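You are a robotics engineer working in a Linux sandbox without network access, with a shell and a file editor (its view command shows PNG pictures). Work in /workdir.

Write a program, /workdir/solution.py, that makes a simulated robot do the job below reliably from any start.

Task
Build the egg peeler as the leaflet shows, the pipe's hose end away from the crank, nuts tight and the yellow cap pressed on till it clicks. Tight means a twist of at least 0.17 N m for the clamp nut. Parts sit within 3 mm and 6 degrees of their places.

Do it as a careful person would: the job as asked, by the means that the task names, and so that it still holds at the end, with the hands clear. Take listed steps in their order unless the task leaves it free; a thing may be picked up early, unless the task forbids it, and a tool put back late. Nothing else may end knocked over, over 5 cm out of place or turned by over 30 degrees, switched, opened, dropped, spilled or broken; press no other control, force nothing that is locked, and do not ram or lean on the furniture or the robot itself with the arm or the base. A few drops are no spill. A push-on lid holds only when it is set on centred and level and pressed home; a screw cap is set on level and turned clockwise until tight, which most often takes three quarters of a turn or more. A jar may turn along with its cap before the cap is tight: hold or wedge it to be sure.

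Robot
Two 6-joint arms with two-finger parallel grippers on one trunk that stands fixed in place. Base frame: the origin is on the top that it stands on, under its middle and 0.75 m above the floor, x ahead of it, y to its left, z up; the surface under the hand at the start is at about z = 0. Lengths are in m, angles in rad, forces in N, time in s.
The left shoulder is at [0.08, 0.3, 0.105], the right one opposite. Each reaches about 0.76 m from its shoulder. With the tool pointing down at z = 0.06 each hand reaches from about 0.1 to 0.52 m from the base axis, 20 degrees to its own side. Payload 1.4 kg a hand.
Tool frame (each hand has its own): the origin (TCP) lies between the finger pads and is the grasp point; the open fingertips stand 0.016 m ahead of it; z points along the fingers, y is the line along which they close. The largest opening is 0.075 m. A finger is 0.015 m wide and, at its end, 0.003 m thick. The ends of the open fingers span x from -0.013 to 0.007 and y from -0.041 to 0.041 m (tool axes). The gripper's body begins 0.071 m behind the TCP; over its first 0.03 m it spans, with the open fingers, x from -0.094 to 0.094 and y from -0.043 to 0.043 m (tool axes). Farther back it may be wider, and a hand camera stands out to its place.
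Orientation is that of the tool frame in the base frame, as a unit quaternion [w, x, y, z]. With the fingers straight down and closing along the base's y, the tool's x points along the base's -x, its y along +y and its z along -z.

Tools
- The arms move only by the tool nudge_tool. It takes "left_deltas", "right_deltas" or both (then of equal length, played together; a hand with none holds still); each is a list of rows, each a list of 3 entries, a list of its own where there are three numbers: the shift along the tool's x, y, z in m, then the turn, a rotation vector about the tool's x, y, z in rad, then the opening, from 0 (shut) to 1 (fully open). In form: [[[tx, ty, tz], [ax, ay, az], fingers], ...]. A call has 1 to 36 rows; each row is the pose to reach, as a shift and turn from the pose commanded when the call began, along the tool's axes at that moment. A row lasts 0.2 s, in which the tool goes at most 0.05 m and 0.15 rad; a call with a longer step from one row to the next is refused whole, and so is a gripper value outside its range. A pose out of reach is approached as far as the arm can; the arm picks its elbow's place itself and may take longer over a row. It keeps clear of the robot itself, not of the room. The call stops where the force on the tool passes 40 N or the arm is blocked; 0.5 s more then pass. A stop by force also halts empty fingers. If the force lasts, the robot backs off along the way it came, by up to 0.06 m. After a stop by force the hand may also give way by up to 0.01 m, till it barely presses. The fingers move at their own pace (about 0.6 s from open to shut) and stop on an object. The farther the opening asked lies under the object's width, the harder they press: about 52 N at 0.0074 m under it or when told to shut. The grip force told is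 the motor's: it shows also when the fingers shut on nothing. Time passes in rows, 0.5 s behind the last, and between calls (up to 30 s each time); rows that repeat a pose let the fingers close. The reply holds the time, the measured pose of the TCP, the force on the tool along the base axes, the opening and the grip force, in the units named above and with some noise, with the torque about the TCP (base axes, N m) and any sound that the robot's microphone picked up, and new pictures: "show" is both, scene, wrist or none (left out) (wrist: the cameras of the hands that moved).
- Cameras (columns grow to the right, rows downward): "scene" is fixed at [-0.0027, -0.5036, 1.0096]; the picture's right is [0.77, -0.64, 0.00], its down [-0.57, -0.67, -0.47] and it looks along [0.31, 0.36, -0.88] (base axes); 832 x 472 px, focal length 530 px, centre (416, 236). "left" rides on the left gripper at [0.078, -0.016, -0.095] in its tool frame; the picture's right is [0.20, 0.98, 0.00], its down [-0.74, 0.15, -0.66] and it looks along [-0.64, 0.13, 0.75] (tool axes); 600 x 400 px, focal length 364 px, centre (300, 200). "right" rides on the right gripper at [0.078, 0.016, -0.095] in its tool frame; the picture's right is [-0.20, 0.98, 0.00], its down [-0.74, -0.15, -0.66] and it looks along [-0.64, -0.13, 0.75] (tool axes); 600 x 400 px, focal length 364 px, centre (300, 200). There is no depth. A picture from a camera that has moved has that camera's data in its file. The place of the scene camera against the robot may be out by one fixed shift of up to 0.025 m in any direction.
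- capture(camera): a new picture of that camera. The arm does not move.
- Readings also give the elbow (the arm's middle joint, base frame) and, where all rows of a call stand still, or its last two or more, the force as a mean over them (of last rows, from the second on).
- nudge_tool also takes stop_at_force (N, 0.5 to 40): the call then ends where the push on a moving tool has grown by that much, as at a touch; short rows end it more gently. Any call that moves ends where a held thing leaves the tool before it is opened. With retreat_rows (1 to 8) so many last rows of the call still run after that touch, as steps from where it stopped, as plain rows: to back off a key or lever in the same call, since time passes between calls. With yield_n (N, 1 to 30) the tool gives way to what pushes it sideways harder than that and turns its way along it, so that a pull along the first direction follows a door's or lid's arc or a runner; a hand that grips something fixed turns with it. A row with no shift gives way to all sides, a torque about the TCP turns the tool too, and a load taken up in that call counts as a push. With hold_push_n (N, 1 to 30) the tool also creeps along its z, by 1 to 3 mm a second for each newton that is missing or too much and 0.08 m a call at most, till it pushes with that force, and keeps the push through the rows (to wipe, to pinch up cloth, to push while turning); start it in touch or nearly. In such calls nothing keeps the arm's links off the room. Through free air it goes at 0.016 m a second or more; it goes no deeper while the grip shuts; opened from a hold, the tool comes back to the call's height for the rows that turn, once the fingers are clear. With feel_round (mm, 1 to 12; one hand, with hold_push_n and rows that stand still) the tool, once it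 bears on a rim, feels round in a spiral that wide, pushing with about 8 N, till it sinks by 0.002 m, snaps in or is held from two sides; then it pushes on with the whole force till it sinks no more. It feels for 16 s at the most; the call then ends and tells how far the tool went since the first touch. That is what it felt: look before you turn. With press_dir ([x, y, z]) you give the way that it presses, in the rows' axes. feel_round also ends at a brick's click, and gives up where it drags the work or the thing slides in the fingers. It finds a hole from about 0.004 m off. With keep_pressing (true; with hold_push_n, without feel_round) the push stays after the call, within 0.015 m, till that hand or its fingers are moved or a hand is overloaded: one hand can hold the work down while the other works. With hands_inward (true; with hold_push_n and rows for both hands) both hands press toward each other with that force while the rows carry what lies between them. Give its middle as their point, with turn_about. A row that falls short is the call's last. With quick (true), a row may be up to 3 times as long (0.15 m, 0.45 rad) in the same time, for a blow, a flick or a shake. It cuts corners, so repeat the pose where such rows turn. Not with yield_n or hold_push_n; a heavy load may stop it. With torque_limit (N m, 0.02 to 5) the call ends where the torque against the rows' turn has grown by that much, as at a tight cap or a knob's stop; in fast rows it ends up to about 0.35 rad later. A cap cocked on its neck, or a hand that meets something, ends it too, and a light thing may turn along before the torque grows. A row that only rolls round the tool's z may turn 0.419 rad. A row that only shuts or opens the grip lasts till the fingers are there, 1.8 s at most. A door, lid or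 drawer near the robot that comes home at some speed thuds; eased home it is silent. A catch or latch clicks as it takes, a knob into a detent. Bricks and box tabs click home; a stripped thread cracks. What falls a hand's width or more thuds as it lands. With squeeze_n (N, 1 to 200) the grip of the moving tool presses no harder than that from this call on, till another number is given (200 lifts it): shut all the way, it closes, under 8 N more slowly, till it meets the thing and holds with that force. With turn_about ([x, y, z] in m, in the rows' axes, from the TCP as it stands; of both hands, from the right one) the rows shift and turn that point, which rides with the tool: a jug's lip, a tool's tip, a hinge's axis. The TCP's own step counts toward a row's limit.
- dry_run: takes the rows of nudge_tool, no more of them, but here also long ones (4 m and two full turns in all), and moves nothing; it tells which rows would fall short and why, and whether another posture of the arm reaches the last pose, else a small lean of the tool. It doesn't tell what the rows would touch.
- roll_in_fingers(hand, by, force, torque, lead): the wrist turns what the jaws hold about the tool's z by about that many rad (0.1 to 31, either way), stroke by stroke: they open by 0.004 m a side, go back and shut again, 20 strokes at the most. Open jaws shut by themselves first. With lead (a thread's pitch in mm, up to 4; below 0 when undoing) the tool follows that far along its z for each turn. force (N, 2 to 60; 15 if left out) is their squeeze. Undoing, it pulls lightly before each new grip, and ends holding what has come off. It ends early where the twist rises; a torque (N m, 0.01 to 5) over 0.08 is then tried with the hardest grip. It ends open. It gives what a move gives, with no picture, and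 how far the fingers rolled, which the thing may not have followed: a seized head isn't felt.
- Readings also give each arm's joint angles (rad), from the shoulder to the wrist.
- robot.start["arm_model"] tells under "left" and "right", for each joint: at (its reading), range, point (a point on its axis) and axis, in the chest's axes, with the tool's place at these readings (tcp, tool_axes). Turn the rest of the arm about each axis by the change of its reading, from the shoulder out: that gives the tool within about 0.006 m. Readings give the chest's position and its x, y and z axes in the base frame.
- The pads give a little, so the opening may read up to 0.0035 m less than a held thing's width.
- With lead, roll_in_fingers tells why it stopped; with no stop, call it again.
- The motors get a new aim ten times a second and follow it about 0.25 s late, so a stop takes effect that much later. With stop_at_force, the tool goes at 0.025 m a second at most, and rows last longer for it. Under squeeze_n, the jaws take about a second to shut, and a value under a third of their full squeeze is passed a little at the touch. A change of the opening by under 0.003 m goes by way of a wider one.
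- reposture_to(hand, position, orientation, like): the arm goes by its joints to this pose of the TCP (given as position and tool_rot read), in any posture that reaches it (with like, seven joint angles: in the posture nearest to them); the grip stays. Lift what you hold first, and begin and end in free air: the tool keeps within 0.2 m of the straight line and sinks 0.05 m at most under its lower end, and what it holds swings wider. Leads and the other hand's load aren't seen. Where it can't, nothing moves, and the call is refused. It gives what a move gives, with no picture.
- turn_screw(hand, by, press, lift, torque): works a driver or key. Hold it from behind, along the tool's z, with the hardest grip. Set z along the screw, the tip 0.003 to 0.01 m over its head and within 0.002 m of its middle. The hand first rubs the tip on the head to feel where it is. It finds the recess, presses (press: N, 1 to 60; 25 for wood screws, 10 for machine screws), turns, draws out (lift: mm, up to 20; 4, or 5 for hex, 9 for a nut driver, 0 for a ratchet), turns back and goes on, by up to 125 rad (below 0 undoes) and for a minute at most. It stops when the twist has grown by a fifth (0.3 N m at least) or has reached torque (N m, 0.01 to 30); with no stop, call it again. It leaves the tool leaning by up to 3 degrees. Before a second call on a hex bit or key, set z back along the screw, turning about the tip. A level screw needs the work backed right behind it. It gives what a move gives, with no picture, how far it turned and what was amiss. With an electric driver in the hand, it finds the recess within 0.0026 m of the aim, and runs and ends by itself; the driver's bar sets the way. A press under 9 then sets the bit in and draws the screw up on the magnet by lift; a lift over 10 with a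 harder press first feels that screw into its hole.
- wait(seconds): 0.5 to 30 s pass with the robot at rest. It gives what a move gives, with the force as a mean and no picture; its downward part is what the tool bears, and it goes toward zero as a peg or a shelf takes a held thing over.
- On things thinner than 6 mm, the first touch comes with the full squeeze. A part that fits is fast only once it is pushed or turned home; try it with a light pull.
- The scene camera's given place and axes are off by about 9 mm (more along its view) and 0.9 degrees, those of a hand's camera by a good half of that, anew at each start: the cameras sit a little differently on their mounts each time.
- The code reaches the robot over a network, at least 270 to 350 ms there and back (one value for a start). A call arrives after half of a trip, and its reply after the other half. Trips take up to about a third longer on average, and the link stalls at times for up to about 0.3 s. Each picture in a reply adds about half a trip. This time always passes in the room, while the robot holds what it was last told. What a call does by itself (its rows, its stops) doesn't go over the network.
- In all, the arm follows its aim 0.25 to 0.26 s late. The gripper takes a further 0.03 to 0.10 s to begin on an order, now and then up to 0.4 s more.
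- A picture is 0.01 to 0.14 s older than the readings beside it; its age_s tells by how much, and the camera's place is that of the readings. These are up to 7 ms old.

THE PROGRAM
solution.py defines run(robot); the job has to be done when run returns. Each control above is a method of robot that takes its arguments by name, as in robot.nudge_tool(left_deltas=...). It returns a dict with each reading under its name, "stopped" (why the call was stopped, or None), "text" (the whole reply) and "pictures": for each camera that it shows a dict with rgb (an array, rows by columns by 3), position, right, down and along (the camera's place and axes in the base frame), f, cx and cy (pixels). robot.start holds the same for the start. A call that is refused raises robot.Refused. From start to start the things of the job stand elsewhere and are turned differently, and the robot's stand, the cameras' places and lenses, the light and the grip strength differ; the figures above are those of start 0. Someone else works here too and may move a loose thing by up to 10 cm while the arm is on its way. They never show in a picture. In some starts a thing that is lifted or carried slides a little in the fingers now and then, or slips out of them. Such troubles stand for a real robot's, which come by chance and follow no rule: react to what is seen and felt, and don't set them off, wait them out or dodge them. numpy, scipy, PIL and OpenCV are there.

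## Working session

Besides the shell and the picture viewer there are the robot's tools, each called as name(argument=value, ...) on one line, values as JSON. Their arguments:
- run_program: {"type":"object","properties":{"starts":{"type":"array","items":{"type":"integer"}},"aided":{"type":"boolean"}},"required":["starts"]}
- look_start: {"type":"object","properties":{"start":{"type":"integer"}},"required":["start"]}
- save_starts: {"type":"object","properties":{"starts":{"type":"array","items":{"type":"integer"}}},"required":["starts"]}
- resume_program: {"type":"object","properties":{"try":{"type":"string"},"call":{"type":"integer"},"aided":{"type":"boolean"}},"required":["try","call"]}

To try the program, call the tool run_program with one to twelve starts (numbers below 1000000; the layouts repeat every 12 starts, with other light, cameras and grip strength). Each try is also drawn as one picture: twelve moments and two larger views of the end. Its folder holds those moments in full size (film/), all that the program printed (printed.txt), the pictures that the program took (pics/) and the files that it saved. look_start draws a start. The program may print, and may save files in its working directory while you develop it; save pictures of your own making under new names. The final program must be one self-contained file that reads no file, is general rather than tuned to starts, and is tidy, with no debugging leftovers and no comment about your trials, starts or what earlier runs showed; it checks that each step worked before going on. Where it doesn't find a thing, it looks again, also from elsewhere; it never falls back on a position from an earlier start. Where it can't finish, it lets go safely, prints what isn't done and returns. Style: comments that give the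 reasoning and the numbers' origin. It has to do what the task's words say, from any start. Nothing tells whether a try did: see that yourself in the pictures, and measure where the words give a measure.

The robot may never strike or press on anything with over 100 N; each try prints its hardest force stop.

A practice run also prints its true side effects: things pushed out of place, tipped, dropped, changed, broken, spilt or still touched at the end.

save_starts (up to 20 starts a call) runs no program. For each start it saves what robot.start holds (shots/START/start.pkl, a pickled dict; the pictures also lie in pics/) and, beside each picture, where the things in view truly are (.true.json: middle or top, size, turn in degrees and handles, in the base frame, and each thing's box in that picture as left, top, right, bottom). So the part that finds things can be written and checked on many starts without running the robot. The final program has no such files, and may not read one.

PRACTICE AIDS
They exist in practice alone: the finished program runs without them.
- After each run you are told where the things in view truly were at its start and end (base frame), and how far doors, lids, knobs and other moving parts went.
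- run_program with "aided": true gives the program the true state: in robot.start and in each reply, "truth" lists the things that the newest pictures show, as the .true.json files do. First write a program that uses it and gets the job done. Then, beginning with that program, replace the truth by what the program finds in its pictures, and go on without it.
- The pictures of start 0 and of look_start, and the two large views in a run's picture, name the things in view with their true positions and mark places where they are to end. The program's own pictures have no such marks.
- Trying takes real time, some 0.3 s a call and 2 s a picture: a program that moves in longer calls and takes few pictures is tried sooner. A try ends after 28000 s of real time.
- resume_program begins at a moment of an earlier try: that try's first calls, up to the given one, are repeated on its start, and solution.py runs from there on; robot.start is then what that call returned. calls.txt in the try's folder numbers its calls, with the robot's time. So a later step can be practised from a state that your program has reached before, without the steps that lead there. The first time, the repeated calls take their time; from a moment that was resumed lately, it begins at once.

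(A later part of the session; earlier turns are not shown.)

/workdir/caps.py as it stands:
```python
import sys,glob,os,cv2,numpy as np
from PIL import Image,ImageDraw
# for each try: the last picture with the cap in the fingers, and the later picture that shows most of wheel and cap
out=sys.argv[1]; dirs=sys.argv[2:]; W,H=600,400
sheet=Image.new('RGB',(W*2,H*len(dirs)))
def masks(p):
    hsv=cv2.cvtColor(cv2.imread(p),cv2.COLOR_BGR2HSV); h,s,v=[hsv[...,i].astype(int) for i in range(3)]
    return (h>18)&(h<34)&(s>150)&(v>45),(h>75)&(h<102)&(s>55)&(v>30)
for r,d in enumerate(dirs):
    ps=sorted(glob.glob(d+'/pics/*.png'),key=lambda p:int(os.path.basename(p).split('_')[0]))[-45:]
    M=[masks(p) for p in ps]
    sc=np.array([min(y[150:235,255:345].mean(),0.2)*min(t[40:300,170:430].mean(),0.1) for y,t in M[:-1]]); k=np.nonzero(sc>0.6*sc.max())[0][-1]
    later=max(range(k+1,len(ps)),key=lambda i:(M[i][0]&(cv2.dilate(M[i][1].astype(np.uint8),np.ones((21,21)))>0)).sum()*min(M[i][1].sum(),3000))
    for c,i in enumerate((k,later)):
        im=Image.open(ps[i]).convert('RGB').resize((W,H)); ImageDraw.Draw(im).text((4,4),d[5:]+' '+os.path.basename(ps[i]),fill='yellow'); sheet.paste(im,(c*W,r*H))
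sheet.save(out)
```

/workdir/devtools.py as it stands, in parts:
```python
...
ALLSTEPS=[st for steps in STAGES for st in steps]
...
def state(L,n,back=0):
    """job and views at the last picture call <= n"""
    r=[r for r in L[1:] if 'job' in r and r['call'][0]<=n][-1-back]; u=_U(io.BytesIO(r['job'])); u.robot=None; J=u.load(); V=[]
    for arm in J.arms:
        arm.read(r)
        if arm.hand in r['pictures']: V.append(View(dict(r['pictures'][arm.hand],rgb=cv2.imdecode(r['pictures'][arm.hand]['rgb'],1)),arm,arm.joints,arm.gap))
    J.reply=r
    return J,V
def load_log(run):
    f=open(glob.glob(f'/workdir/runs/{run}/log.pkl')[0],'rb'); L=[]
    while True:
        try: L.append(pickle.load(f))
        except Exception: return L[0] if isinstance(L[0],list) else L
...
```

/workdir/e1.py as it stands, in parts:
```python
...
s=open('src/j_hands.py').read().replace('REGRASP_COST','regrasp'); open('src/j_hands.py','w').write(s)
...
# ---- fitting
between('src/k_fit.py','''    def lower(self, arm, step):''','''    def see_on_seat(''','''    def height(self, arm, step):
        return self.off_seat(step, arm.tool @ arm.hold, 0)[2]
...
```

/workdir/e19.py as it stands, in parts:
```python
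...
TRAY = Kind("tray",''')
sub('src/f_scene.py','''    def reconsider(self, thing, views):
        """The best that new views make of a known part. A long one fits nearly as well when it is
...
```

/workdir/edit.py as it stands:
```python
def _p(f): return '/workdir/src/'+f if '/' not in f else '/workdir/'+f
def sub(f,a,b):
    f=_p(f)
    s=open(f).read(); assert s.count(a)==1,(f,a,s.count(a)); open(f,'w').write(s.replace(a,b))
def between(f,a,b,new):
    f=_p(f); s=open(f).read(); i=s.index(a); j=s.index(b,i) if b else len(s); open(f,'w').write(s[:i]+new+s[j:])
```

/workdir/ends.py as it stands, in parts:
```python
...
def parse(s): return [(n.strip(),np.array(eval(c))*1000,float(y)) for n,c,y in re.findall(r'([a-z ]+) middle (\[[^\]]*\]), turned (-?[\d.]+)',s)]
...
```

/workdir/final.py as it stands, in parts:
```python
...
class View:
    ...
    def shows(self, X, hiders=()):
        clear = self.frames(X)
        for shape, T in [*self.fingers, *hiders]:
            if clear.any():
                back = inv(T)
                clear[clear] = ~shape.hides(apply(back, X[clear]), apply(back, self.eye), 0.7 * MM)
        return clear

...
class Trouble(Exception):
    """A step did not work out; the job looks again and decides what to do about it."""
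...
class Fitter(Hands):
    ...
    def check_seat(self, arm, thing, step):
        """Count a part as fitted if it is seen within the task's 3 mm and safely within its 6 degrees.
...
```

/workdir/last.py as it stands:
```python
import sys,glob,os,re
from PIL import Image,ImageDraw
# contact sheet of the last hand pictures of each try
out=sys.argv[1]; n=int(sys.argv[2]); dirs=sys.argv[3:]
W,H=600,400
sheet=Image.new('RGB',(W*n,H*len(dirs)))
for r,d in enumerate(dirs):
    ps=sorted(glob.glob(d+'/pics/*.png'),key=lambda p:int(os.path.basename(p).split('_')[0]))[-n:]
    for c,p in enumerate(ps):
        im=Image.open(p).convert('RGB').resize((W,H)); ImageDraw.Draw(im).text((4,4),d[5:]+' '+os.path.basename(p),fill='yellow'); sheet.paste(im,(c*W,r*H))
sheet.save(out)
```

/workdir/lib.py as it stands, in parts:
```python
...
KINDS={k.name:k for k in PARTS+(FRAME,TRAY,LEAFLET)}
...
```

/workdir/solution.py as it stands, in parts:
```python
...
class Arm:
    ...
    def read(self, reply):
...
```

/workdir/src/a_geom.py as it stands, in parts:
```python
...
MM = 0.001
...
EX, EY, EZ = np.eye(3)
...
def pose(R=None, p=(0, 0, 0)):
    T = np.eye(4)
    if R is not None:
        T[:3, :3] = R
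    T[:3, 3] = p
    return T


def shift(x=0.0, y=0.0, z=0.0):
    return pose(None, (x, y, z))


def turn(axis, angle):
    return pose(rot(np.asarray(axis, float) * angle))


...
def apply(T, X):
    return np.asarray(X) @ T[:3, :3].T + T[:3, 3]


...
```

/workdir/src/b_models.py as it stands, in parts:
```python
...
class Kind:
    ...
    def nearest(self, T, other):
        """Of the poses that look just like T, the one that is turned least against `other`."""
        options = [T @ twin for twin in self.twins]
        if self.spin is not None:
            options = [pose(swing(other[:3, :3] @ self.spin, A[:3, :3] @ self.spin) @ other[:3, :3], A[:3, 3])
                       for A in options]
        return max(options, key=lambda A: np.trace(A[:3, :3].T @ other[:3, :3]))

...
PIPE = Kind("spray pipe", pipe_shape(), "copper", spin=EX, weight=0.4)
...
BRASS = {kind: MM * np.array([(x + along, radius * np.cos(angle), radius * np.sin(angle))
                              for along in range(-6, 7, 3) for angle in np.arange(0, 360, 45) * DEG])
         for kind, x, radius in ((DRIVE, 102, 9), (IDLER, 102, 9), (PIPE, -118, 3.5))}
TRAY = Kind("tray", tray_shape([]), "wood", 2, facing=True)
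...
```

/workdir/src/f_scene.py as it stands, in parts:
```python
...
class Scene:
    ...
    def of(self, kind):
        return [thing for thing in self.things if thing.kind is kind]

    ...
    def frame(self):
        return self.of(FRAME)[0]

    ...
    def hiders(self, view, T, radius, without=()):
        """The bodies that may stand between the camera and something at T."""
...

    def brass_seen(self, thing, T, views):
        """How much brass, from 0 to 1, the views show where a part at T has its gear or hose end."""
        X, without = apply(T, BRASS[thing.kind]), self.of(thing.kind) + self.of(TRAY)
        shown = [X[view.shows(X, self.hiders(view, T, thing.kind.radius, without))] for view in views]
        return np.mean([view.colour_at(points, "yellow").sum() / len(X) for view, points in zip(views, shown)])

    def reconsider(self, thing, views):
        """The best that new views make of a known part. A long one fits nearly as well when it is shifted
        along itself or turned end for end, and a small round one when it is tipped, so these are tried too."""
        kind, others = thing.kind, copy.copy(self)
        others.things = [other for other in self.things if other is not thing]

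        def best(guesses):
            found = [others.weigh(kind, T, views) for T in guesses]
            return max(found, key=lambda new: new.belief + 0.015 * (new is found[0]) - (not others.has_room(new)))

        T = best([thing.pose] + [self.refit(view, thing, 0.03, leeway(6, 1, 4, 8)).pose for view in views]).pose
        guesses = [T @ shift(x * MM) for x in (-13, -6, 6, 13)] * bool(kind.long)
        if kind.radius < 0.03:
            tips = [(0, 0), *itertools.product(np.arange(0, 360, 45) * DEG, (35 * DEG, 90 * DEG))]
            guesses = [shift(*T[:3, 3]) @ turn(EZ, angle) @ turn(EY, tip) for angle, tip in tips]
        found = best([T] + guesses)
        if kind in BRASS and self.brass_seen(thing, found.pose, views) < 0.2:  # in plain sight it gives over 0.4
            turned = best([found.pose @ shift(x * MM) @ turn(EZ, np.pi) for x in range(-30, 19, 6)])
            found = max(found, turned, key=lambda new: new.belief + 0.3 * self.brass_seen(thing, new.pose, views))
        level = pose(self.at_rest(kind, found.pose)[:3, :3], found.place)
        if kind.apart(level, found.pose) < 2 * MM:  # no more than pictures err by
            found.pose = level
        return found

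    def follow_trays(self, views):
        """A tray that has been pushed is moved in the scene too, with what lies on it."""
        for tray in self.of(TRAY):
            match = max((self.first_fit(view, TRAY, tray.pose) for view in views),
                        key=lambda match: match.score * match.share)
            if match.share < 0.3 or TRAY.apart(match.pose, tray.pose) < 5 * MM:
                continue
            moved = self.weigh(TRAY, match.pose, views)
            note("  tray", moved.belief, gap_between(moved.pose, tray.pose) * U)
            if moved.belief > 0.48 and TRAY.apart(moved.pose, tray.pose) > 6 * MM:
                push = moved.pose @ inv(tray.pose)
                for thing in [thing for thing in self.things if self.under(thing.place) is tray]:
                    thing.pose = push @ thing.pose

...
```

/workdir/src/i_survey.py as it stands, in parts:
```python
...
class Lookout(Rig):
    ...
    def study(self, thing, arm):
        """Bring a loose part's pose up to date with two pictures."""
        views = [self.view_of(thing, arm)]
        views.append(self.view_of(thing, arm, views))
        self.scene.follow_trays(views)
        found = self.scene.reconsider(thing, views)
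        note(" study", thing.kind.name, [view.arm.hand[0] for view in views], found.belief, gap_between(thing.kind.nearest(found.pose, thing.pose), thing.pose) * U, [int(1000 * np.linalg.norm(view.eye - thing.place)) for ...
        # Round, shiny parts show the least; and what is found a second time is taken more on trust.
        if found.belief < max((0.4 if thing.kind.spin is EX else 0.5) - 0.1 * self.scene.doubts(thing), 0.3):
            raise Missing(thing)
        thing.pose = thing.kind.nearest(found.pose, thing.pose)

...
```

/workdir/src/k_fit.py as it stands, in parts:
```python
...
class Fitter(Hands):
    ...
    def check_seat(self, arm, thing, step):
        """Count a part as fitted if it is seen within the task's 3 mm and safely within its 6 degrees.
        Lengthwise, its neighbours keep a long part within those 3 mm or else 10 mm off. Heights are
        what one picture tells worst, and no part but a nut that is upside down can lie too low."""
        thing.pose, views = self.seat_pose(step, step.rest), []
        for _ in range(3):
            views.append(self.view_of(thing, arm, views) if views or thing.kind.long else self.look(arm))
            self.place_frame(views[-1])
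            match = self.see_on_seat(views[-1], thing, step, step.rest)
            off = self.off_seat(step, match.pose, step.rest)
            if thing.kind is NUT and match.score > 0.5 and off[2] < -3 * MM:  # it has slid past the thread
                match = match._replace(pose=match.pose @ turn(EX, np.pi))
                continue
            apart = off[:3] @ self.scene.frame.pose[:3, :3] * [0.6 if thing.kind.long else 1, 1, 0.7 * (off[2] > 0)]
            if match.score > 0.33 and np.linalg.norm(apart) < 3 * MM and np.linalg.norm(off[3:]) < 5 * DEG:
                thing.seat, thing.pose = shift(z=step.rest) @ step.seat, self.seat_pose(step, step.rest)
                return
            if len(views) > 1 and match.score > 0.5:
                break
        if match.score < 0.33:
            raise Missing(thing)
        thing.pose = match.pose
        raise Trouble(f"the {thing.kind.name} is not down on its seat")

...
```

```bash
cd /workdir; grep -n "def swing" -A12 src/a_geom.py; cat > e20.py <<'EOF'
from edit import sub
sub('src/f_scene.py','''        """The best that new views make of a known part. A long one fits nearly as well when it is shifted
        along itself or turned end for end, and a small round one when it is tipped, so these are tried too."""
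''','''        """The best that new views make of a known part. A long one fits nearly as well when it is
        shifted along itself, and a small round one when it is tipped, so these are tried too."""
''')
sub('src/f_scene.py','''        if kind in BRASS and self.brass_seen(thing, found.pose, views) < 0.2:  # in plain sight it gives over 0.4
            turned = best([found.pose @ shift(x * MM) @ turn(EZ, np.pi) for x in range(-30, 19, 6)])
            found = max(found, turned, key=lambda new: new.belief + 0.3 * self.brass_seen(thing, new.pose, views))
''','')
sub('src/f_scene.py','''    def brass_seen(self, thing, T, views):
        """How much brass, from 0 to 1, the views show where a part at T has its gear or hose end."""
        X, without = apply(T, BRASS[thing.kind]), self.of(thing.kind) + self.of(TRAY)
        shown = [X[view.shows(X, self.hiders(view, T, thing.kind.radius, without))] for view in views]
''','''    def brass_seen(self, kind, T, views):
        """How much brass the views show where a part at T has its gear or hose end: 0.4 to 0.9 in plain sight."""
        X, without = apply(T, BRASS[kind]), self.of(kind) + self.of(TRAY)
        shown = [X[view.shows(X, self.hiders(view, T, kind.radius, without))] for view in views]
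''')
sub('src/f_scene.py','''    def follow_trays(self, views):
''','''    def right_way_round(self, thing, found, views):
        """Edges fit a roller or the pipe nearly as well end for end; where its brass is missing, that is tried."""
        if thing.kind not in BRASS or self.brass_seen(thing.kind, found.pose, views) > 0.2:
            return found
        options = [found]
        for T in (thing.pose, found.pose):
            thing.pose = T @ turn(EZ, np.pi)
            options.append(self.reconsider(thing, views))
        return max(options, key=lambda new: new.belief + 0.15 * (self.brass_seen(new.kind, new.pose, views) > 0.2))

    def follow_trays(self, views):
''')
sub('src/i_survey.py','''        found = self.scene.reconsider(thing, views)
''','''        found = self.scene.right_way_round(thing, self.scene.reconsider(thing, views), views)
''')
sub('src/k_fit.py','''            apart = off[:3] @ self.scene.frame.pose[:3, :3] * [0.6''','''            if thing.kind in BRASS and match.score > 0.33:
                turned = match.pose @ turn(EZ, np.pi)
                right, wrong = (self.scene.brass_seen(thing.kind, T, views[-1:]) for T in (match.pose, turned))
                if wrong > right + 0.2:
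                    thing.pose = turned
                    raise Trouble(f"the {thing.kind.name} lies end for end")
            apart = off[:3] @ self.scene.frame.pose[:3, :3] * [0.6''')
EOF
python e20.py; python build.py; 
cat > t141.py <<'EOF'
from devtools import *
import re,sys
for run in sys.argv[1:]:
    L=load_log(run)
    for line in open(f'runs/{run}/notes.txt'):
        m=re.match(r'(\d+) \d+  (study) (drive roller|idle roller|spray pipe)',line)
        if not m: continue
        n=int(m[1]); J,V=state(L,n); k=KINDS[m[3]]; sc=J.scene
        if not sc.of(k): continue
        th=sc.of(k)[0]
        J0,V0=state(L,n,1); V=V0+V
        g0=sc.reconsider(th,V); good=sc.right_way_round(th,g0,V); assert good is g0
        th.pose=th.pose@shift(np.random.uniform(-30 if k is PIPE else -10,10)*MM)@turn(EZ,np.pi); f=sc.right_way_round(th,sc.reconsider(th,V),V)
        T=k.nearest(f.pose,th.pose)
        print(run,n,m[3][:5],round(good.belief,2),round(f.belief,2),'apart mm',round(k.apart(T,good.pose)*1000,1),flush=True)
EOF
(timeout 90 python t141.py 032_start28 032_start5 033_start22 033_start23 034_start12 033_start20 > o1.txt 2>&1 & timeout 90 python t141.py 034_start14 034_start27 034_start32 035_start13 035_start18 035_start19 035_start21 > o2.txt 2>&1; wait); cat o1.txt o2.txt
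```

```text
102:def swing(a, b):
103-    """The smallest rotation that takes direction a to direction b."""
104-    a, b = unit(np.asarray(a, float)), unit(np.asarray(b, float))
105-    axis = np.cross(a, b)
106-    size = np.linalg.norm(axis)
107-    if size < 1e-9:
108-        return np.eye(3) if a @ b > 0 else rot(np.pi * across(a)[0])
109-    return rot(axis / size * np.arctan2(size, a @ b))
110-
111-
112-def thinned(rows, most):
113-    return rows[np.linspace(0, len(rows) - 1, min(len(rows), most)).astype(int)]
114-
UNUSED local outline eye
UNUSED local hides eye
UNDEFINED set()
2855 lines
032_start28 234 drive 0.54 0.54 apart mm 0.1
032_start28 270 idle  0.6 0.61 apart mm 0.2
032_start28 802 spray 0.68 0.68 apart mm 0.2
032_start5 226 drive 0.46 0.47 apart mm 0.1
032_start5 260 idle  0.6 0.6 apart mm 0.1
032_start5 772 spray 0.54 0.54 apart mm 0.3
033_start22 144 drive 0.57 0.57 apart mm 0.1
033_start22 179 idle  0.48 0.49 apart mm 0.4
033_start22 797 spray 0.47 0.47 apart mm 0.6
033_start23 152 drive 0.57 0.57 apart mm 0.2
033_start23 183 idle  0.64 0.64 apart mm 0.0
033_start23 950 spray 0.69 0.69 apart mm 0.1
034_start12 176 drive 0.61 0.61 apart mm 0.1
034_start12 211 idle  0.64 0.64 apart mm 0.1
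034_start12 973 spray 0.66 0.66 apart mm 0.0
033_start20 133 drive 0.54 0.54 apart mm 0.1
033_start20 167 idle  0.54 0.54 apart mm 0.0
033_start20 207 idle  0.5 0.5 apart mm 0.1
033_start20 245 idle  0.57 0.57 apart mm 0.0
033_start20 252 idle  0.53 0.53 apart mm 0.1
034_start14 166 drive 0.55 0.55 apart mm 0.1
034_start14 200 idle  0.62 0.62 apart mm 0.0
034_start14 792 spray 0.53 0.53 apart mm 0.3
034_start27 187 drive 0.62 0.63 apart mm 0.2
034_start27 214 drive 0.71 0.71 apart mm 0.4
034_start27 250 idle  0.55 0.55 apart mm 0.2
034_start27 1030 spray 0.73 0.73 apart mm 0.1
034_start27 1059 spray 0.75 0.75 apart mm 0.0
034_start32 172 drive 0.53 0.53 apart mm 0.1
034_start32 178 drive 0.51 0.51 apart mm 0.2
034_start32 212 idle  0.63 0.63 apart mm 0.2
034_start32 842 spray 0.6 0.6 apart mm 0.0
035_start13 172 drive 0.56 0.56 apart mm 0.1
035_start13 205 idle  0.66 0.67 apart mm 0.5
035_start13 833 spray 0.71 0.72 apart mm 0.1
035_start18 195 drive 0.53 0.53 apart mm 0.0
035_start18 233 idle  0.61 0.61 apart mm 0.2
035_start18 878 spray 0.62 0.61 apart mm 0.4
035_start19 170 drive 0.54 0.55 apart mm 0.1
035_start19 178 drive 0.48 0.48 apart mm 0.0
035_start19 208 idle  0.57 0.5 apart mm 6.5
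035_start19 932 spray 0.64 0.64 apart mm 0.3
035_start21 149 drive 0.56 0.55 apart mm 0.0
035_start21 181 idle  0.57 0.57 apart mm 0.1
035_start21 844 spray 0.57 0.57 apart mm 0.9
```

```bash
cd /workdir; cp final.py solution.py; cp final.py final_045.py; awk 'length>120' solution.py | head; (timeout 150 python mockr.py q 21 > m1.txt 2>&1 &); for r in runs/036_* runs/039_* runs/040_* runs/042_* runs/044_*; do echo $r $(ls -lt --time-style=+%H:%M:%S $r/pics | awk 'NR==2{print $6} END{print $6}') $(stat -c %y $r/calls.txt | cut -c12-19) pics $(ls $r/pics/*.png | wc -l) $(tail -1 $r/calls.txt | cut -c1-40); done
```

```text
runs/036_start100 00:00:00 00:00:00 00:00:00 pics 242 1139 2916.7 s nudge_tool
runs/036_start101 00:00:00 00:00:00 00:00:00 pics 304 1020 2873.4 s nudge_tool
runs/036_start106 00:00:00 00:00:00 00:00:00 pics 184 888 2301.1 s nudge_tool
runs/036_start107 00:00:00 00:00:00 00:00:00 pics 219 1056 2736.4 s nudge_tool
runs/039_start96 00:00:00 00:00:00 00:00:00 pics 203 1055 2615.4 s nudge_tool
runs/039_start97 00:00:00 00:00:00 00:00:00 pics 265 1018 2912.6 s nudge_tool
runs/039_start98 00:00:00 00:00:00 00:00:00 pics 178 821 2253.7 s nudge_tool
runs/039_start99 00:00:00 00:00:00 00:00:00 pics 215 1129 2816.4 s nudge_tool
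runs/040_start102 00:00:00 00:00:00 00:00:00 pics 277 949 3557.5 s reposture_to
runs/040_start103 00:00:00 00:00:00 00:00:00 pics 199 1002 2496.8 s nudge_tool
runs/040_start104 00:00:00 00:00:00 00:00:00 pics 193 842 2262.3 s nudge_tool
runs/040_start105 00:00:00 00:00:00 00:00:00 pics 227 975 2579.7 s nudge_tool
runs/042_start108 00:00:00 00:00:00 00:00:00 pics 210 1035 2659.3 s nudge_tool
runs/042_start109 00:00:00 00:00:00 00:00:00 pics 401 1128 3712.9 s nudge_tool
runs/042_start110 00:00:00 00:00:00 00:00:00 pics 180 350 1351.0 s nudge_tool
runs/042_start114 00:00:00 00:00:00 00:00:00 pics 295 1161 3200.4 s nudge_tool
runs/044_start111 00:00:00 00:00:00 00:00:00 pics 223 1109 2825.2 s nudge_tool
runs/044_start112 00:00:00 00:00:00 00:00:00 pics 190 1008 2518.6 s nudge_tool
runs/044_start121 00:00:00 00:00:00 00:00:00 pics 437 1445 4158.7 s nudge_tool
runs/044_start122 00:00:00 00:00:00 00:00:00 pics 192 892 2335.3 s nudge_tool
```

```bash
cd /workdir; grep -H "real" runs/03[1-8]_*/printed.txt runs/04[13]_*/printed.txt | cut -c1-90; ls -l --time-style=+%H:%M e039.txt e040.txt e042.txt e044.txt ends036.txt final_0*.py
```

```text
runs/031_start10/printed.txt:done 0 calls 60 t 228.8 real 209 | 
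runs/031_start16/printed.txt:done 0 calls 103 t 337.5 real 288 | 
runs/031_start28/printed.txt:done 0 calls 110 t 373.8 real 308 | 52:the fingers missed the
runs/031_start4/printed.txt:done 0 calls 102 t 340.4 real 309 | 
runs/032_start28/printed.txt:done 17 calls 846 t 2158.5 real 1765 | 71:the shell pan has m
runs/032_start3/printed.txt:done 10 calls 1100 t 2847.3 real 2592 | 297:the hand does not 
runs/032_start5/printed.txt:done 17 calls 811 t 1973.8 real 1602 | 57:the fingers missed t
runs/032_start8/printed.txt:done 0 calls 623 t 1802.1 real 1394 | 112:the shell pan is not
runs/033_start15/printed.txt:done 10 calls 1094 t 3194.2 real 2919 | 105:the bearing block
runs/033_start20/printed.txt:done 10 calls 887 t 2872.8 real 2444 | 184:the frame is not w
runs/033_start22/printed.txt:done 17 calls 843 t 2275.2 real 2259 | 
runs/033_start23/printed.txt:done 17 calls 989 t 2649.3 real 2640 | 231:the hand does not 
runs/034_start12/printed.txt:done 17 calls 1010 t 2587.4 real 2361 | 28:no hand can take t
runs/034_start14/printed.txt:done 17 calls 835 t 2240.6 real 1968 | 
runs/034_start27/printed.txt:done 17 calls 1096 t 2862.2 real 2523 | 105:the bearing block
runs/034_start32/printed.txt:done 17 calls 881 t 2342.4 real 2064 | 
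runs/035_start13/printed.txt:done 17 calls 869 t 2444.3 real 2030 | 278:the bearing clamp 
runs/035_start18/printed.txt:done 17 calls 913 t 2436.2 real 2042 | 
runs/035_start19/printed.txt:done 17 calls 966 t 2598.2 real 2231 | 41:no hand can take th
runs/035_start21/printed.txt:done 17 calls 884 t 2397.0 real 2086 | 264:the hand does not 
runs/037_start14/printed.txt:done 5 calls 279 t 742.5 real 538 | 117:the bearing block has
runs/037_start18/printed.txt:done 5 calls 249 t 700.5 real 513 | 
runs/037_start20/printed.txt:done 5 calls 271 t 648.7 real 506 | 
runs/037_start28/printed.txt:done 5 calls 271 t 727.5 real 517 | 
runs/038_start18/printed.txt:done 5 calls 286 t 731.4 real 586 | 
runs/038_start19/printed.txt:done 5 calls 235 t 654.6 real 533 | 
runs/038_start20/printed.txt:done 5 calls 248 t 609.5 real 510 | 
runs/038_start27/printed.txt:done 5 calls 281 t 768.3 real 602 | 
runs/041_start102/printed.txt:done 1 calls 124 t 419.9 real 394 | 78:the shell pan is not 
runs/043_start1/printed.txt:done 0 calls 89 t 291.3 real 339 | 
runs/043_start110/printed.txt:done 0 calls 100 t 366.9 real 398 | 
runs/043_start8/printed.txt:done 0 calls 131 t 445.9 real 467 | 80:something holds the han
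runs/043_start9/printed.txt:done 0 calls 117 t 400.2 real 431 | 
-rw-r--r-- 1 agent agent   3509 02:09 e039.txt
-rw-r--r-- 1 agent agent   3063 04:00 e040.txt
-rw-r--r-- 1 agent agent   2049 05:29 e042.txt
-rw-r--r-- 1 agent agent   4091 06:52 e044.txt
-rw-r--r-- 1 agent agent   4018 00:47 ends036.txt
-rw-r--r-- 1 agent agent 141685 00:52 final_036.py
-rw-r--r-- 1 agent agent 142678 03:10 final_040.py
-rw-r--r-- 1 agent agent 143103 04:11 final_042.py
-rw-r--r-- 1 agent agent 145036 05:29 final_044.py
-rw-r--r-- 1 agent agent 146849 06:58 final_045.py
```

```bash
cd /workdir; cat > t142.py <<'EOF'
from devtools import *
import re
L=load_log('035_start21')
for line in open('runs/035_start21/notes.txt'):
    m=re.match(r'(\d+) \d+  (seated) (drive roller|idle roller|spray pipe|spacer)',line)
    if not m: continue
    J,V=state(L,int(m[1])); k=KINDS[m[3]]; th=J.scene.of(k)[0]; st=[s for s in ALLSTEPS if s.kind is k][0]
    J.view_of=lambda *a:V[0]; J.look=lambda a:V[0]
    try: J.check_seat(V[0].arm,th,st); print(m[3],'ok',th.seat is not None)
    except Trouble as e: print(m[3],'TROUBLE',e)
EOF
timeout 60 python t142.py; tail -3 m1.txt; cmp final.py solution.py; diff final_044.py solution.py
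```

```text
  frame 0.67 0.90 [0.1 0.5 0.2 0.2 0.1 0.1]
   along [56.5 53.3 43. 42.3 40.6 44.5 39.1] [ -1.1 -3.  5.7 -11.8  9.4 -19.6 16. ]
 seated drive roller 0.56 0.65 [ 1.1 1.1 2.1 1.3 0. -1.3]
drive roller ok True
  frame 0.65 0.61 [ 2.1 -0.9 0.1 -0. -0.1 0.3]
   along [70.2 55.9 70.1 53.7 43.9 47. 38.8] [ -0.8 -8.5 -0.7 -11.9  9.5 -18.7 17.8]
 seated idle roller 0.70 0.57 [-0.7 0.8 0.3 0.4 0. -0.1]
idle roller ok True
  frame 0.55 0.15 [ 0.2 -0.3 -0. -0.  0.1 0.1]
 seated spacer 0.76 0.57 [ 0.1 0.2 0.1 -0.2 -0.3 -0. ]
spacer ok True
  frame 0.58 0.20 [ 0.2 -0.1 -0.1 0. -0.2 0. ]
   along [64.5 53.8 53.2 52.1 49.9 46.3 44.1] [ -0.4 -6.6  4.4 -12.2 10.7 -17.5 15.8]
 seated spray pipe 0.65 0.95 [-0.1 0.4 -0.5 -0.5 -0. -0.5]
spray pipe ok True
428a429,432
> # Points within the brass gear or hose end, which tells one end of these parts from the other.
> BRASS = {kind: MM * np.array([(x + along, radius * np.cos(angle), radius * np.sin(angle))
>                               for along in range(-6, 7, 3) for angle in np.arange(0, 360, 45) * DEG])
>          for kind, x, radius in ((DRIVE, 102, 9), (IDLER, 102, 9), (PIPE, -118, 3.5))}
1215a1220,1225
>     def brass_seen(self, kind, T, views):
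>         """How much brass the views show where a part at T has its gear or hose end: 0.4 to 0.9 in plain sight."""
>         X, without = apply(T, BRASS[kind]), self.of(kind) + self.of(TRAY)
>         shown = [X[view.shows(X, self.hiders(view, T, kind.radius, without))] for view in views]
>         return np.mean([view.colour_at(points, "yellow").sum() / len(X) for view, points in zip(views, shown)])
> 
1236a1247,1256
>     def right_way_round(self, thing, found, views):
>         """Edges fit a roller or the pipe nearly as well end for end; where its brass is missing, that is tried."""
>         if thing.kind not in BRASS or self.brass_seen(thing.kind, found.pose, views) > 0.2:
>             return found
>         options = [found]
>         for T in (thing.pose, found.pose):
>             thing.pose = T @ turn(EZ, np.pi)
>             options.append(self.reconsider(thing, views))
>         return max(options, key=lambda new: new.belief + 0.15 * (self.brass_seen(new.kind, new.pose, views) > 0.2))
> 
1881c1901
<         found = self.scene.reconsider(thing, views)
---
>         found = self.scene.right_way_round(thing, self.scene.reconsider(thing, views), views)
2620a2641,2646
>             if thing.kind in BRASS and match.score > 0.33:
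>                 turned = match.pose @ turn(EZ, np.pi)
>                 right, wrong = (self.scene.brass_seen(thing.kind, T, views[-1:]) for T in (match.pose, turned))
>                 if wrong > right + 0.2:
>                     thing.pose = turned
>                     raise Trouble(f"the {thing.kind.name} lies end for end")
```

```bash
cd /workdir; pkill -f mockr.py; python -c "import ast;ast.parse(open('solution.py').read());import solution;print('ok')"
```

```text
ok
```

run_program(starts=[134,116,118,115])

```text
start 134: the program ran to its end; ended at 2228 s after 855 calls; force stops 0; side effects: none; picture: runs/045_start134/film.png
truly, at the start (base frame, m): peeler frame middle [0.331, 0.107, 0.053], turned -100.0 degrees; shell pan middle [0.27, 0.375, 0.022], turned 39.0 degrees; bearing block middle [0.368, 0.578, 0.013], turned 95.0 degrees; bearing block middle [0.131, 0.153, 0.013], turned 131.0 degrees; drive roller middle [0.369, 0.408, 0.026], turned -90.0 degrees; idle roller middle [0.424, 0.418, 0.026], turned -90.0 degrees; spray pipe middle [0.569, 0.449, 0.009], turned 103.0 degrees; bearing clamp middle [0.315, -0.399, 0.032], turned -61.0 degrees; side guard middle [0.435, -0.17, 0.031], turned -90.0 degrees; bearing clamp middle [0.146, -0.013, 0.032], turned 169.0 degrees; side guard middle [0.49, -0.17, 0.031], turned -90.0 degrees; crank wheel middle [0.501, -0.381, 0.024], turned 43.0 degrees; clamp nut middle [0.383, -0.149, 0.015], turned 29.0 degrees; clamp nut middle [0.295, -0.206, 0.015], turned 171.0 degrees; clamp nut middle [0.36, -0.202, 0.015], turned 69.0 degrees; spindle cap middle [0.164, -0.102, 0.008], turned 101.0 degrees
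truly, at the end (base frame, m): peeler frame middle [0.33, 0.107, 0.053], turned -100.0 degrees; shell pan middle [0.336, 0.148, 0.03], turned -100.0 degrees; bearing block middle [0.321, 0.063, 0.063], turned 80.0 degrees; bearing block middle [0.35, 0.231, 0.063], turned -100.0 degrees; drive roller middle [0.321, 0.136, 0.063], turned -100.0 degrees; idle roller middle [0.348, 0.142, 0.063], turned -100.0 degrees; spray pipe middle [0.339, 0.161, 0.132], turned -100.0 degrees; bearing clamp middle [0.323, 0.062, 0.108], turned 80.0 degrees; side guard middle [0.371, 0.141, 0.081], turned -99.0 degrees; bearing clamp middle [0.35, 0.231, 0.108], turned -100.0 degrees; side guard middle [0.303, 0.153, 0.081], turned -100.0 degrees; crank wheel middle [0.298, -0.002, 0.094], turned -99.0 degrees; clamp nut middle [0.305, 0.238, 0.093], turned 40.0 degrees; clamp nut middle [0.397, 0.222, 0.093], turned 70.0 degrees; clamp nut middle [0.276, 0.071, 0.093], turned 38.0 degrees; clamp nut middle [0.369, 0.055, 0.093], turned 82.0 degrees

start 116: the program ran to its end; ended at 2228 s after 853 calls; force stops 0; side effects: none; picture: runs/045_start116/film.png
truly, at the start (base frame, m): peeler frame middle [0.321, 0.164, 0.053], turned -89.0 degrees; shell pan middle [0.154, 0.501, 0.019], turned 0.0 degrees; bearing block middle [0.175, 0.373, 0.018], turned 135.0 degrees; bearing block middle [0.469, 0.216, 0.013], turned 70.0 degrees; drive roller middle [0.35, 0.468, 0.026], turned -86.0 degrees; idle roller middle [0.404, 0.482, 0.026], turned -85.0 degrees; spray pipe middle [0.47, 0.577, 0.015], turned -72.0 degrees; bearing clamp middle [0.49, 0.066, 0.032], turned -22.0 degrees; side guard middle [0.419, -0.113, 0.031], turned -90.0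 degrees; bearing clamp middle [0.226, -0.345, 0.032], turned -62.0 degrees; side guard middle [0.474, -0.113, 0.031], turned -90.0 degrees; spacer middle [0.202, 0.245, 0.013], turned 137.0 degrees; crank wheel middle [0.463, -0.323, 0.024], turned -66.0 degrees; clamp nut middle [0.162, -0.065, 0.007], turned -131.0 degrees; clamp nut middle [0.235, -0.211, 0.015], turned -93.0 degrees; spindle cap middle [0.272, -0.165, 0.016], turned -29.0 degrees
truly, at the end (base frame, m): peeler frame middle [0.321, 0.164, 0.053], turned -89.0 degrees; shell pan middle [0.32, 0.205, 0.03], turned -88.0 degrees; bearing block middle [0.318, 0.288, 0.063], turned 91.0 degrees; bearing block middle [0.322, 0.118, 0.063], turned 91.0 degrees; drive roller middle [0.307, 0.19, 0.063], turned -89.0 degrees; idle roller middle [0.333, 0.2, 0.063], turned -89.0 degrees; spray pipe middle [0.318, 0.219, 0.132], turned -89.0 degrees; bearing clamp middle [0.317, 0.289, 0.108], turned -89.0 degrees; side guard middle [0.354, 0.205, 0.081], turned -89.0 degrees; bearing clamp middle [0.321, 0.119, 0.108], turned 91.0 degrees; side guard middle [0.284, 0.203, 0.081], turned -89.0 degrees; crank wheel middle [0.31, 0.05, 0.094], turned -89.0 degrees; clamp nut middle [0.271, 0.288, 0.093], turned 159.0 degrees; clamp nut middle [0.365, 0.29, 0.093], turned -151.0 degrees; clamp nut middle [0.275, 0.118, 0.093], turned 148.0 degrees; clamp nut middle [0.369, 0.12, 0.093], turned -84.0 degrees

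start 118: the program ran to its end; ended at 2547 s after 988 calls; force stops 0; side effects: none; picture: runs/045_start118/film.png
truly, at the start (base frame, m): peeler frame middle [0.307, -0.017, 0.053], turned -93.0 degrees; shell pan middle [0.234, 0.449, 0.021], turned -76.0 degrees; bearing block middle [0.319, 0.43, 0.021], turned -166.0 degrees; bearing block middle [0.438, -0.028, 0.013], turned 10.0 degrees; drive roller middle [0.369, 0.308, 0.026], turned -90.0 degrees; idle roller middle [0.424, 0.319, 0.026], turned -90.0 degrees; spray pipe middle [0.5, -0.025, 0.01], turned 86.0 degrees; bearing clamp middle [0.188, -0.063, 0.032], turned -7.0 degrees; side guard middle [0.435, -0.27, 0.031], turned -90.0 degrees; bearing clamp middle [0.291, -0.278, 0.04], turned 179.0 degrees; side guard middle [0.49, -0.27, 0.031], turned -90.0 degrees; crank wheel middle [0.406, -0.467, 0.025], turned -12.0 degrees; clamp nut middle [0.189, -0.382, 0.007], turned 176.0 degrees; clamp nut middle [0.322, -0.437, 0.015], turned 176.0 degrees; clamp nut middle [0.118, -0.172, 0.007], turned 99.0 degrees; clamp nut middle [0.186, -0.453, 0.007], turned 24.0 degrees
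truly, at the end (base frame, m): peeler frame middle [0.307, -0.017, 0.053], turned -93.0 degrees; shell pan middle [0.308, 0.022, 0.03], turned 87.0 degrees; bearing block middle [0.313, 0.108, 0.063], turned 87.0 degrees; bearing block middle [0.303, -0.062, 0.063], turned -93.0 degrees; drive roller middle [0.295, 0.008, 0.063], turned -94.0 degrees; idle roller middle [0.321, 0.018, 0.063], turned -93.0 degrees; spray pipe middle [0.309, 0.037, 0.132], turned -94.0 degrees; bearing clamp middle [0.315, 0.107, 0.108], turned 87.0 degrees; side guard middle [0.344, 0.021, 0.081], turned -94.0 degrees; bearing clamp middle [0.303, -0.062, 0.108], turned -94.0 degrees; side guard middle [0.274, 0.026, 0.081], turned 86.0 degrees; crank wheel middle [0.287, -0.13, 0.094], turned -93.0 degrees; clamp nut middle [0.257, -0.059, 0.093], turned -12.0 degrees; clamp nut middle [0.351, -0.065, 0.093], turned 136.0 degrees; clamp nut middle [0.361, 0.105, 0.093], turned 134.0 degrees; clamp nut middle [0.267, 0.11, 0.093], turned -154.0 degrees

start 115: the program ran to its end; ended at 2619 s after 998 calls; force stops 0; side effects: none; picture: runs/045_start115/film.png
truly, at the start (base frame, m): peeler frame middle [0.343, 0.162, 0.053], turned -175.0 degrees; shell pan middle [0.19, 0.46, 0.02], turned 48.0 degrees; bearing block middle [0.315, 0.471, 0.021], turned 1.0 degrees; bearing block middle [0.212, 0.303, 0.02], turned -56.0 degrees; drive roller middle [0.367, 0.407, 0.026], turned -89.0 degrees; idle roller middle [0.422, 0.418, 0.026], turned -89.0 degrees; spray pipe middle [0.479, 0.413, 0.028], turned -89.0 degrees; side guard middle [0.435, -0.17, 0.031], turned -90.0 degrees; bearing clamp middle [0.272, -0.004, 0.032], turned 89.0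 degrees; side guard middle [0.49, -0.17, 0.031], turned -90.0 degrees; spacer middle [0.16, -0.055, 0.013], turned -5.0 degrees; crank wheel middle [0.416, -0.339, 0.028], turned -47.0 degrees; clamp nut middle [0.121, -0.175, 0.007], turned 17.0 degrees; clamp nut middle [0.104, -0.118, 0.007], turned -79.0 degrees; clamp nut middle [0.407, -0.22, 0.015], turned 3.0 degrees; clamp nut middle [0.133, 0.04, 0.007], turned -99.0 degrees
truly, at the end (base frame, m): peeler frame middle [0.343, 0.162, 0.053], turned -175.0 degrees; shell pan middle [0.383, 0.166, 0.03], turned 5.0 degrees; bearing block middle [0.468, 0.171, 0.063], turned 5.0 degrees; bearing block middle [0.298, 0.159, 0.063], turned -176.0 degrees; drive roller middle [0.368, 0.176, 0.063], turned -176.0 degrees; idle roller middle [0.381, 0.152, 0.063], turned -176.0 degrees; spray pipe middle [0.399, 0.166, 0.132], turned -176.0 degrees; bearing clamp middle [0.468, 0.171, 0.108], turned -176.0 degrees; side guard middle [0.379, 0.2, 0.081], turned 5.0 degrees; bearing clamp middle [0.299, 0.158, 0.108], turned 5.0 degrees; side guard middle [0.386, 0.13, 0.081], turned -176.0 degrees; crank wheel middle [0.229, 0.166, 0.094], turned -175.0 degrees; clamp nut middle [0.471, 0.125, 0.093], turned 57.0 degrees; clamp nut middle [0.294, 0.205, 0.093], turned -41.0 degrees; clamp nut middle [0.302, 0.111, 0.093], turned -3.0 degrees; clamp nut middle [0.464, 0.219, 0.093], turned -70.0 degrees
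```

```bash
cd /workdir; cat > e045.txt <<'EOF'
134: peeler frame middle [0.33, 0.107, 0.053], turned -100.0 degrees; shell pan middle [0.336, 0.148, 0.03], turned -100.0 degrees; bearing block middle [0.321, 0.063, 0.063], turned 80.0 degrees; bearing block middle [0.35, 0.231, 0.063], turned -100.0 degrees; drive roller middle [0.321, 0.136, 0.063], turned -100.0 degrees; idle roller middle [0.348, 0.142, 0.063], turned -100.0 degrees; spray pipe middle [0.339, 0.161, 0.132], turned -100.0 degrees; bearing clamp middle [0.323, 0.062, 0.108], turned 80.0 degrees; side guard middle [0.371, 0.141, 0.081], turned -99.0 degrees; bearing clamp middle [0.35, 0.231, 0.108], turned -100.0 degrees; side guard middle [0.303, 0.153, 0.081], turned -100.0 degrees; crank wheel middle [0.298, -0.002, 0.094], turned -99.0 degrees; clamp nut middle [0.305, 0.238, 0.093], turned 40.0 degrees; clamp nut middle [0.397, 0.222, 0.093], turned 70.0 degrees; clamp nut middle [0.276, 0.071, 0.093], turned 38.0 degrees; clamp nut middle [0.369, 0.055, 0.093], turned 82.0 degrees
116: peeler frame middle [0.321, 0.164, 0.053], turned -89.0 degrees; shell pan middle [0.32, 0.205, 0.03], turned -88.0 degrees; bearing block middle [0.318, 0.288, 0.063], turned 91.0 degrees; bearing block middle [0.322, 0.118, 0.063], turned 91.0 degrees; drive roller middle [0.307, 0.19, 0.063], turned -89.0 degrees; idle roller middle [0.333, 0.2, 0.063], turned -89.0 degrees; spray pipe middle [0.318, 0.219, 0.132], turned -89.0 degrees; bearing clamp middle [0.317, 0.289, 0.108], turned -89.0 degrees; side guard middle [0.354, 0.205, 0.081], turned -89.0 degrees; bearing clamp middle [0.321, 0.119, 0.108], turned 91.0 degrees; side guard middle [0.284, 0.203, 0.081], turned -89.0 degrees; crank wheel middle [0.31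, 0.05, 0.094], turned -89.0 degrees; clamp nut middle [0.271, 0.288, 0.093], turned 159.0 degrees; clamp nut middle [0.365, 0.29, 0.093], turned -151.0 degrees; clamp nut middle [0.275, 0.118, 0.093], turned 148.0 degrees; clamp nut middle [0.369, 0.12, 0.093], turned -84.0 degrees
118: peeler frame middle [0.307, -0.017, 0.053], turned -93.0 degrees; shell pan middle [0.308, 0.022, 0.03], turned 87.0 degrees; bearing block middle [0.313, 0.108, 0.063], turned 87.0 degrees; bearing block middle [0.303, -0.062, 0.063], turned -93.0 degrees; drive roller middle [0.295, 0.008, 0.063], turned -94.0 degrees; idle roller middle [0.321, 0.018, 0.063], turned -93.0 degrees; spray pipe middle [0.309, 0.037, 0.132], turned -94.0 degrees; bearing clamp middle [0.315, 0.107, 0.108], turned 87.0 degrees; side guard middle [0.344, 0.021, 0.081], turned -94.0 degrees; bearing clamp middle [0.303, -0.062, 0.108], turned -94.0 degrees; side guard middle [0.274, 0.026, 0.081], turned 86.0 degrees; crank wheel middle [0.287, -0.13, 0.094], turned -93.0 degrees; clamp nut middle [0.257, -0.059, 0.093], turned -12.0 degrees; clamp nut middle [0.351, -0.065, 0.093], turned 136.0 degrees; clamp nut middle [0.361, 0.105, 0.093], turned 134.0 degrees; clamp nut middle [0.267, 0.11, 0.093], turned -154.0 degrees
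115: peeler frame middle [0.343, 0.162, 0.053], turned -175.0 degrees; shell pan middle [0.383, 0.166, 0.03], turned 5.0 degrees; bearing block middle [0.468, 0.171, 0.063], turned 5.0 degrees; bearing block middle [0.298, 0.159, 0.063], turned -176.0 degrees; drive roller middle [0.368, 0.176, 0.063], turned -176.0 degrees; idle roller middle [0.381, 0.152, 0.063], turned -176.0 degrees; spray pipe middle [0.399, 0.166, 0.132], turned -176.0 degrees; bearing clamp middle [0.468, 0.171, 0.108], turned -176.0 degrees; side guard middle [0.379, 0.2, 0.081], turned 5.0 degrees; bearing clamp middle [0.299, 0.158, 0.108], turned 5.0 degrees; side guard middle [0.386, 0.13, 0.081], turned -176.0 degrees; crank wheel middle [0.229, 0.166, 0.094], turned -175.0 degrees; clamp nut middle [0.471, 0.125, 0.093], turned 57.0 degrees; clamp nut middle [0.294, 0.205, 0.093], turned -41.0 degrees; clamp nut middle [0.302, 0.111, 0.093], turned -3.0 degrees; clamp nut middle [0.464, 0.219, 0.093], turned -70.0 degrees
EOF
python ends.py e045.txt; wc -c runs/045_*/printed.txt; cmp solution.py final_045.py; python last.py /tmp/l.png 3 runs/045_* runs/044_start111 runs/044_start112 runs/044_start121 runs/042_start108 runs/042_start114; python caps.py /tmp/c.png runs/045_* runs/044_start111 runs/044_start112 runs/044_start121 runs/042_start108 runs/042_start114
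```

```text
134 n 15 worst 1.7 pan(-1.4,-1.0,0.0;-0d) block(-0.1,-1.4,0.0;-0d) idle(-1.0,-1.2,0.5;-0d) pipe(0.4,-0.2,0.0;-0d) | unlisted ['spacer', 'spindle cap']
116 n 15 worst 1.7 pipe(0.0,-1.7,0.0;-0d) | unlisted ['spacer', 'spindle cap']
118 n 15 worst 1.7 drive(1.6,-0.2,0.5;-1d) pipe(0.9,-0.9,0.0;-1d) | unlisted ['spacer', 'spindle cap']
115 n 15 worst 1.3 pipe(-1.2,0.4,0.0;-1d) | unlisted ['spacer', 'spindle cap']
0 runs/045_start115/printed.txt
0 runs/045_start116/printed.txt
0 runs/045_start118/printed.txt
0 runs/045_start134/printed.txt
0 total
```

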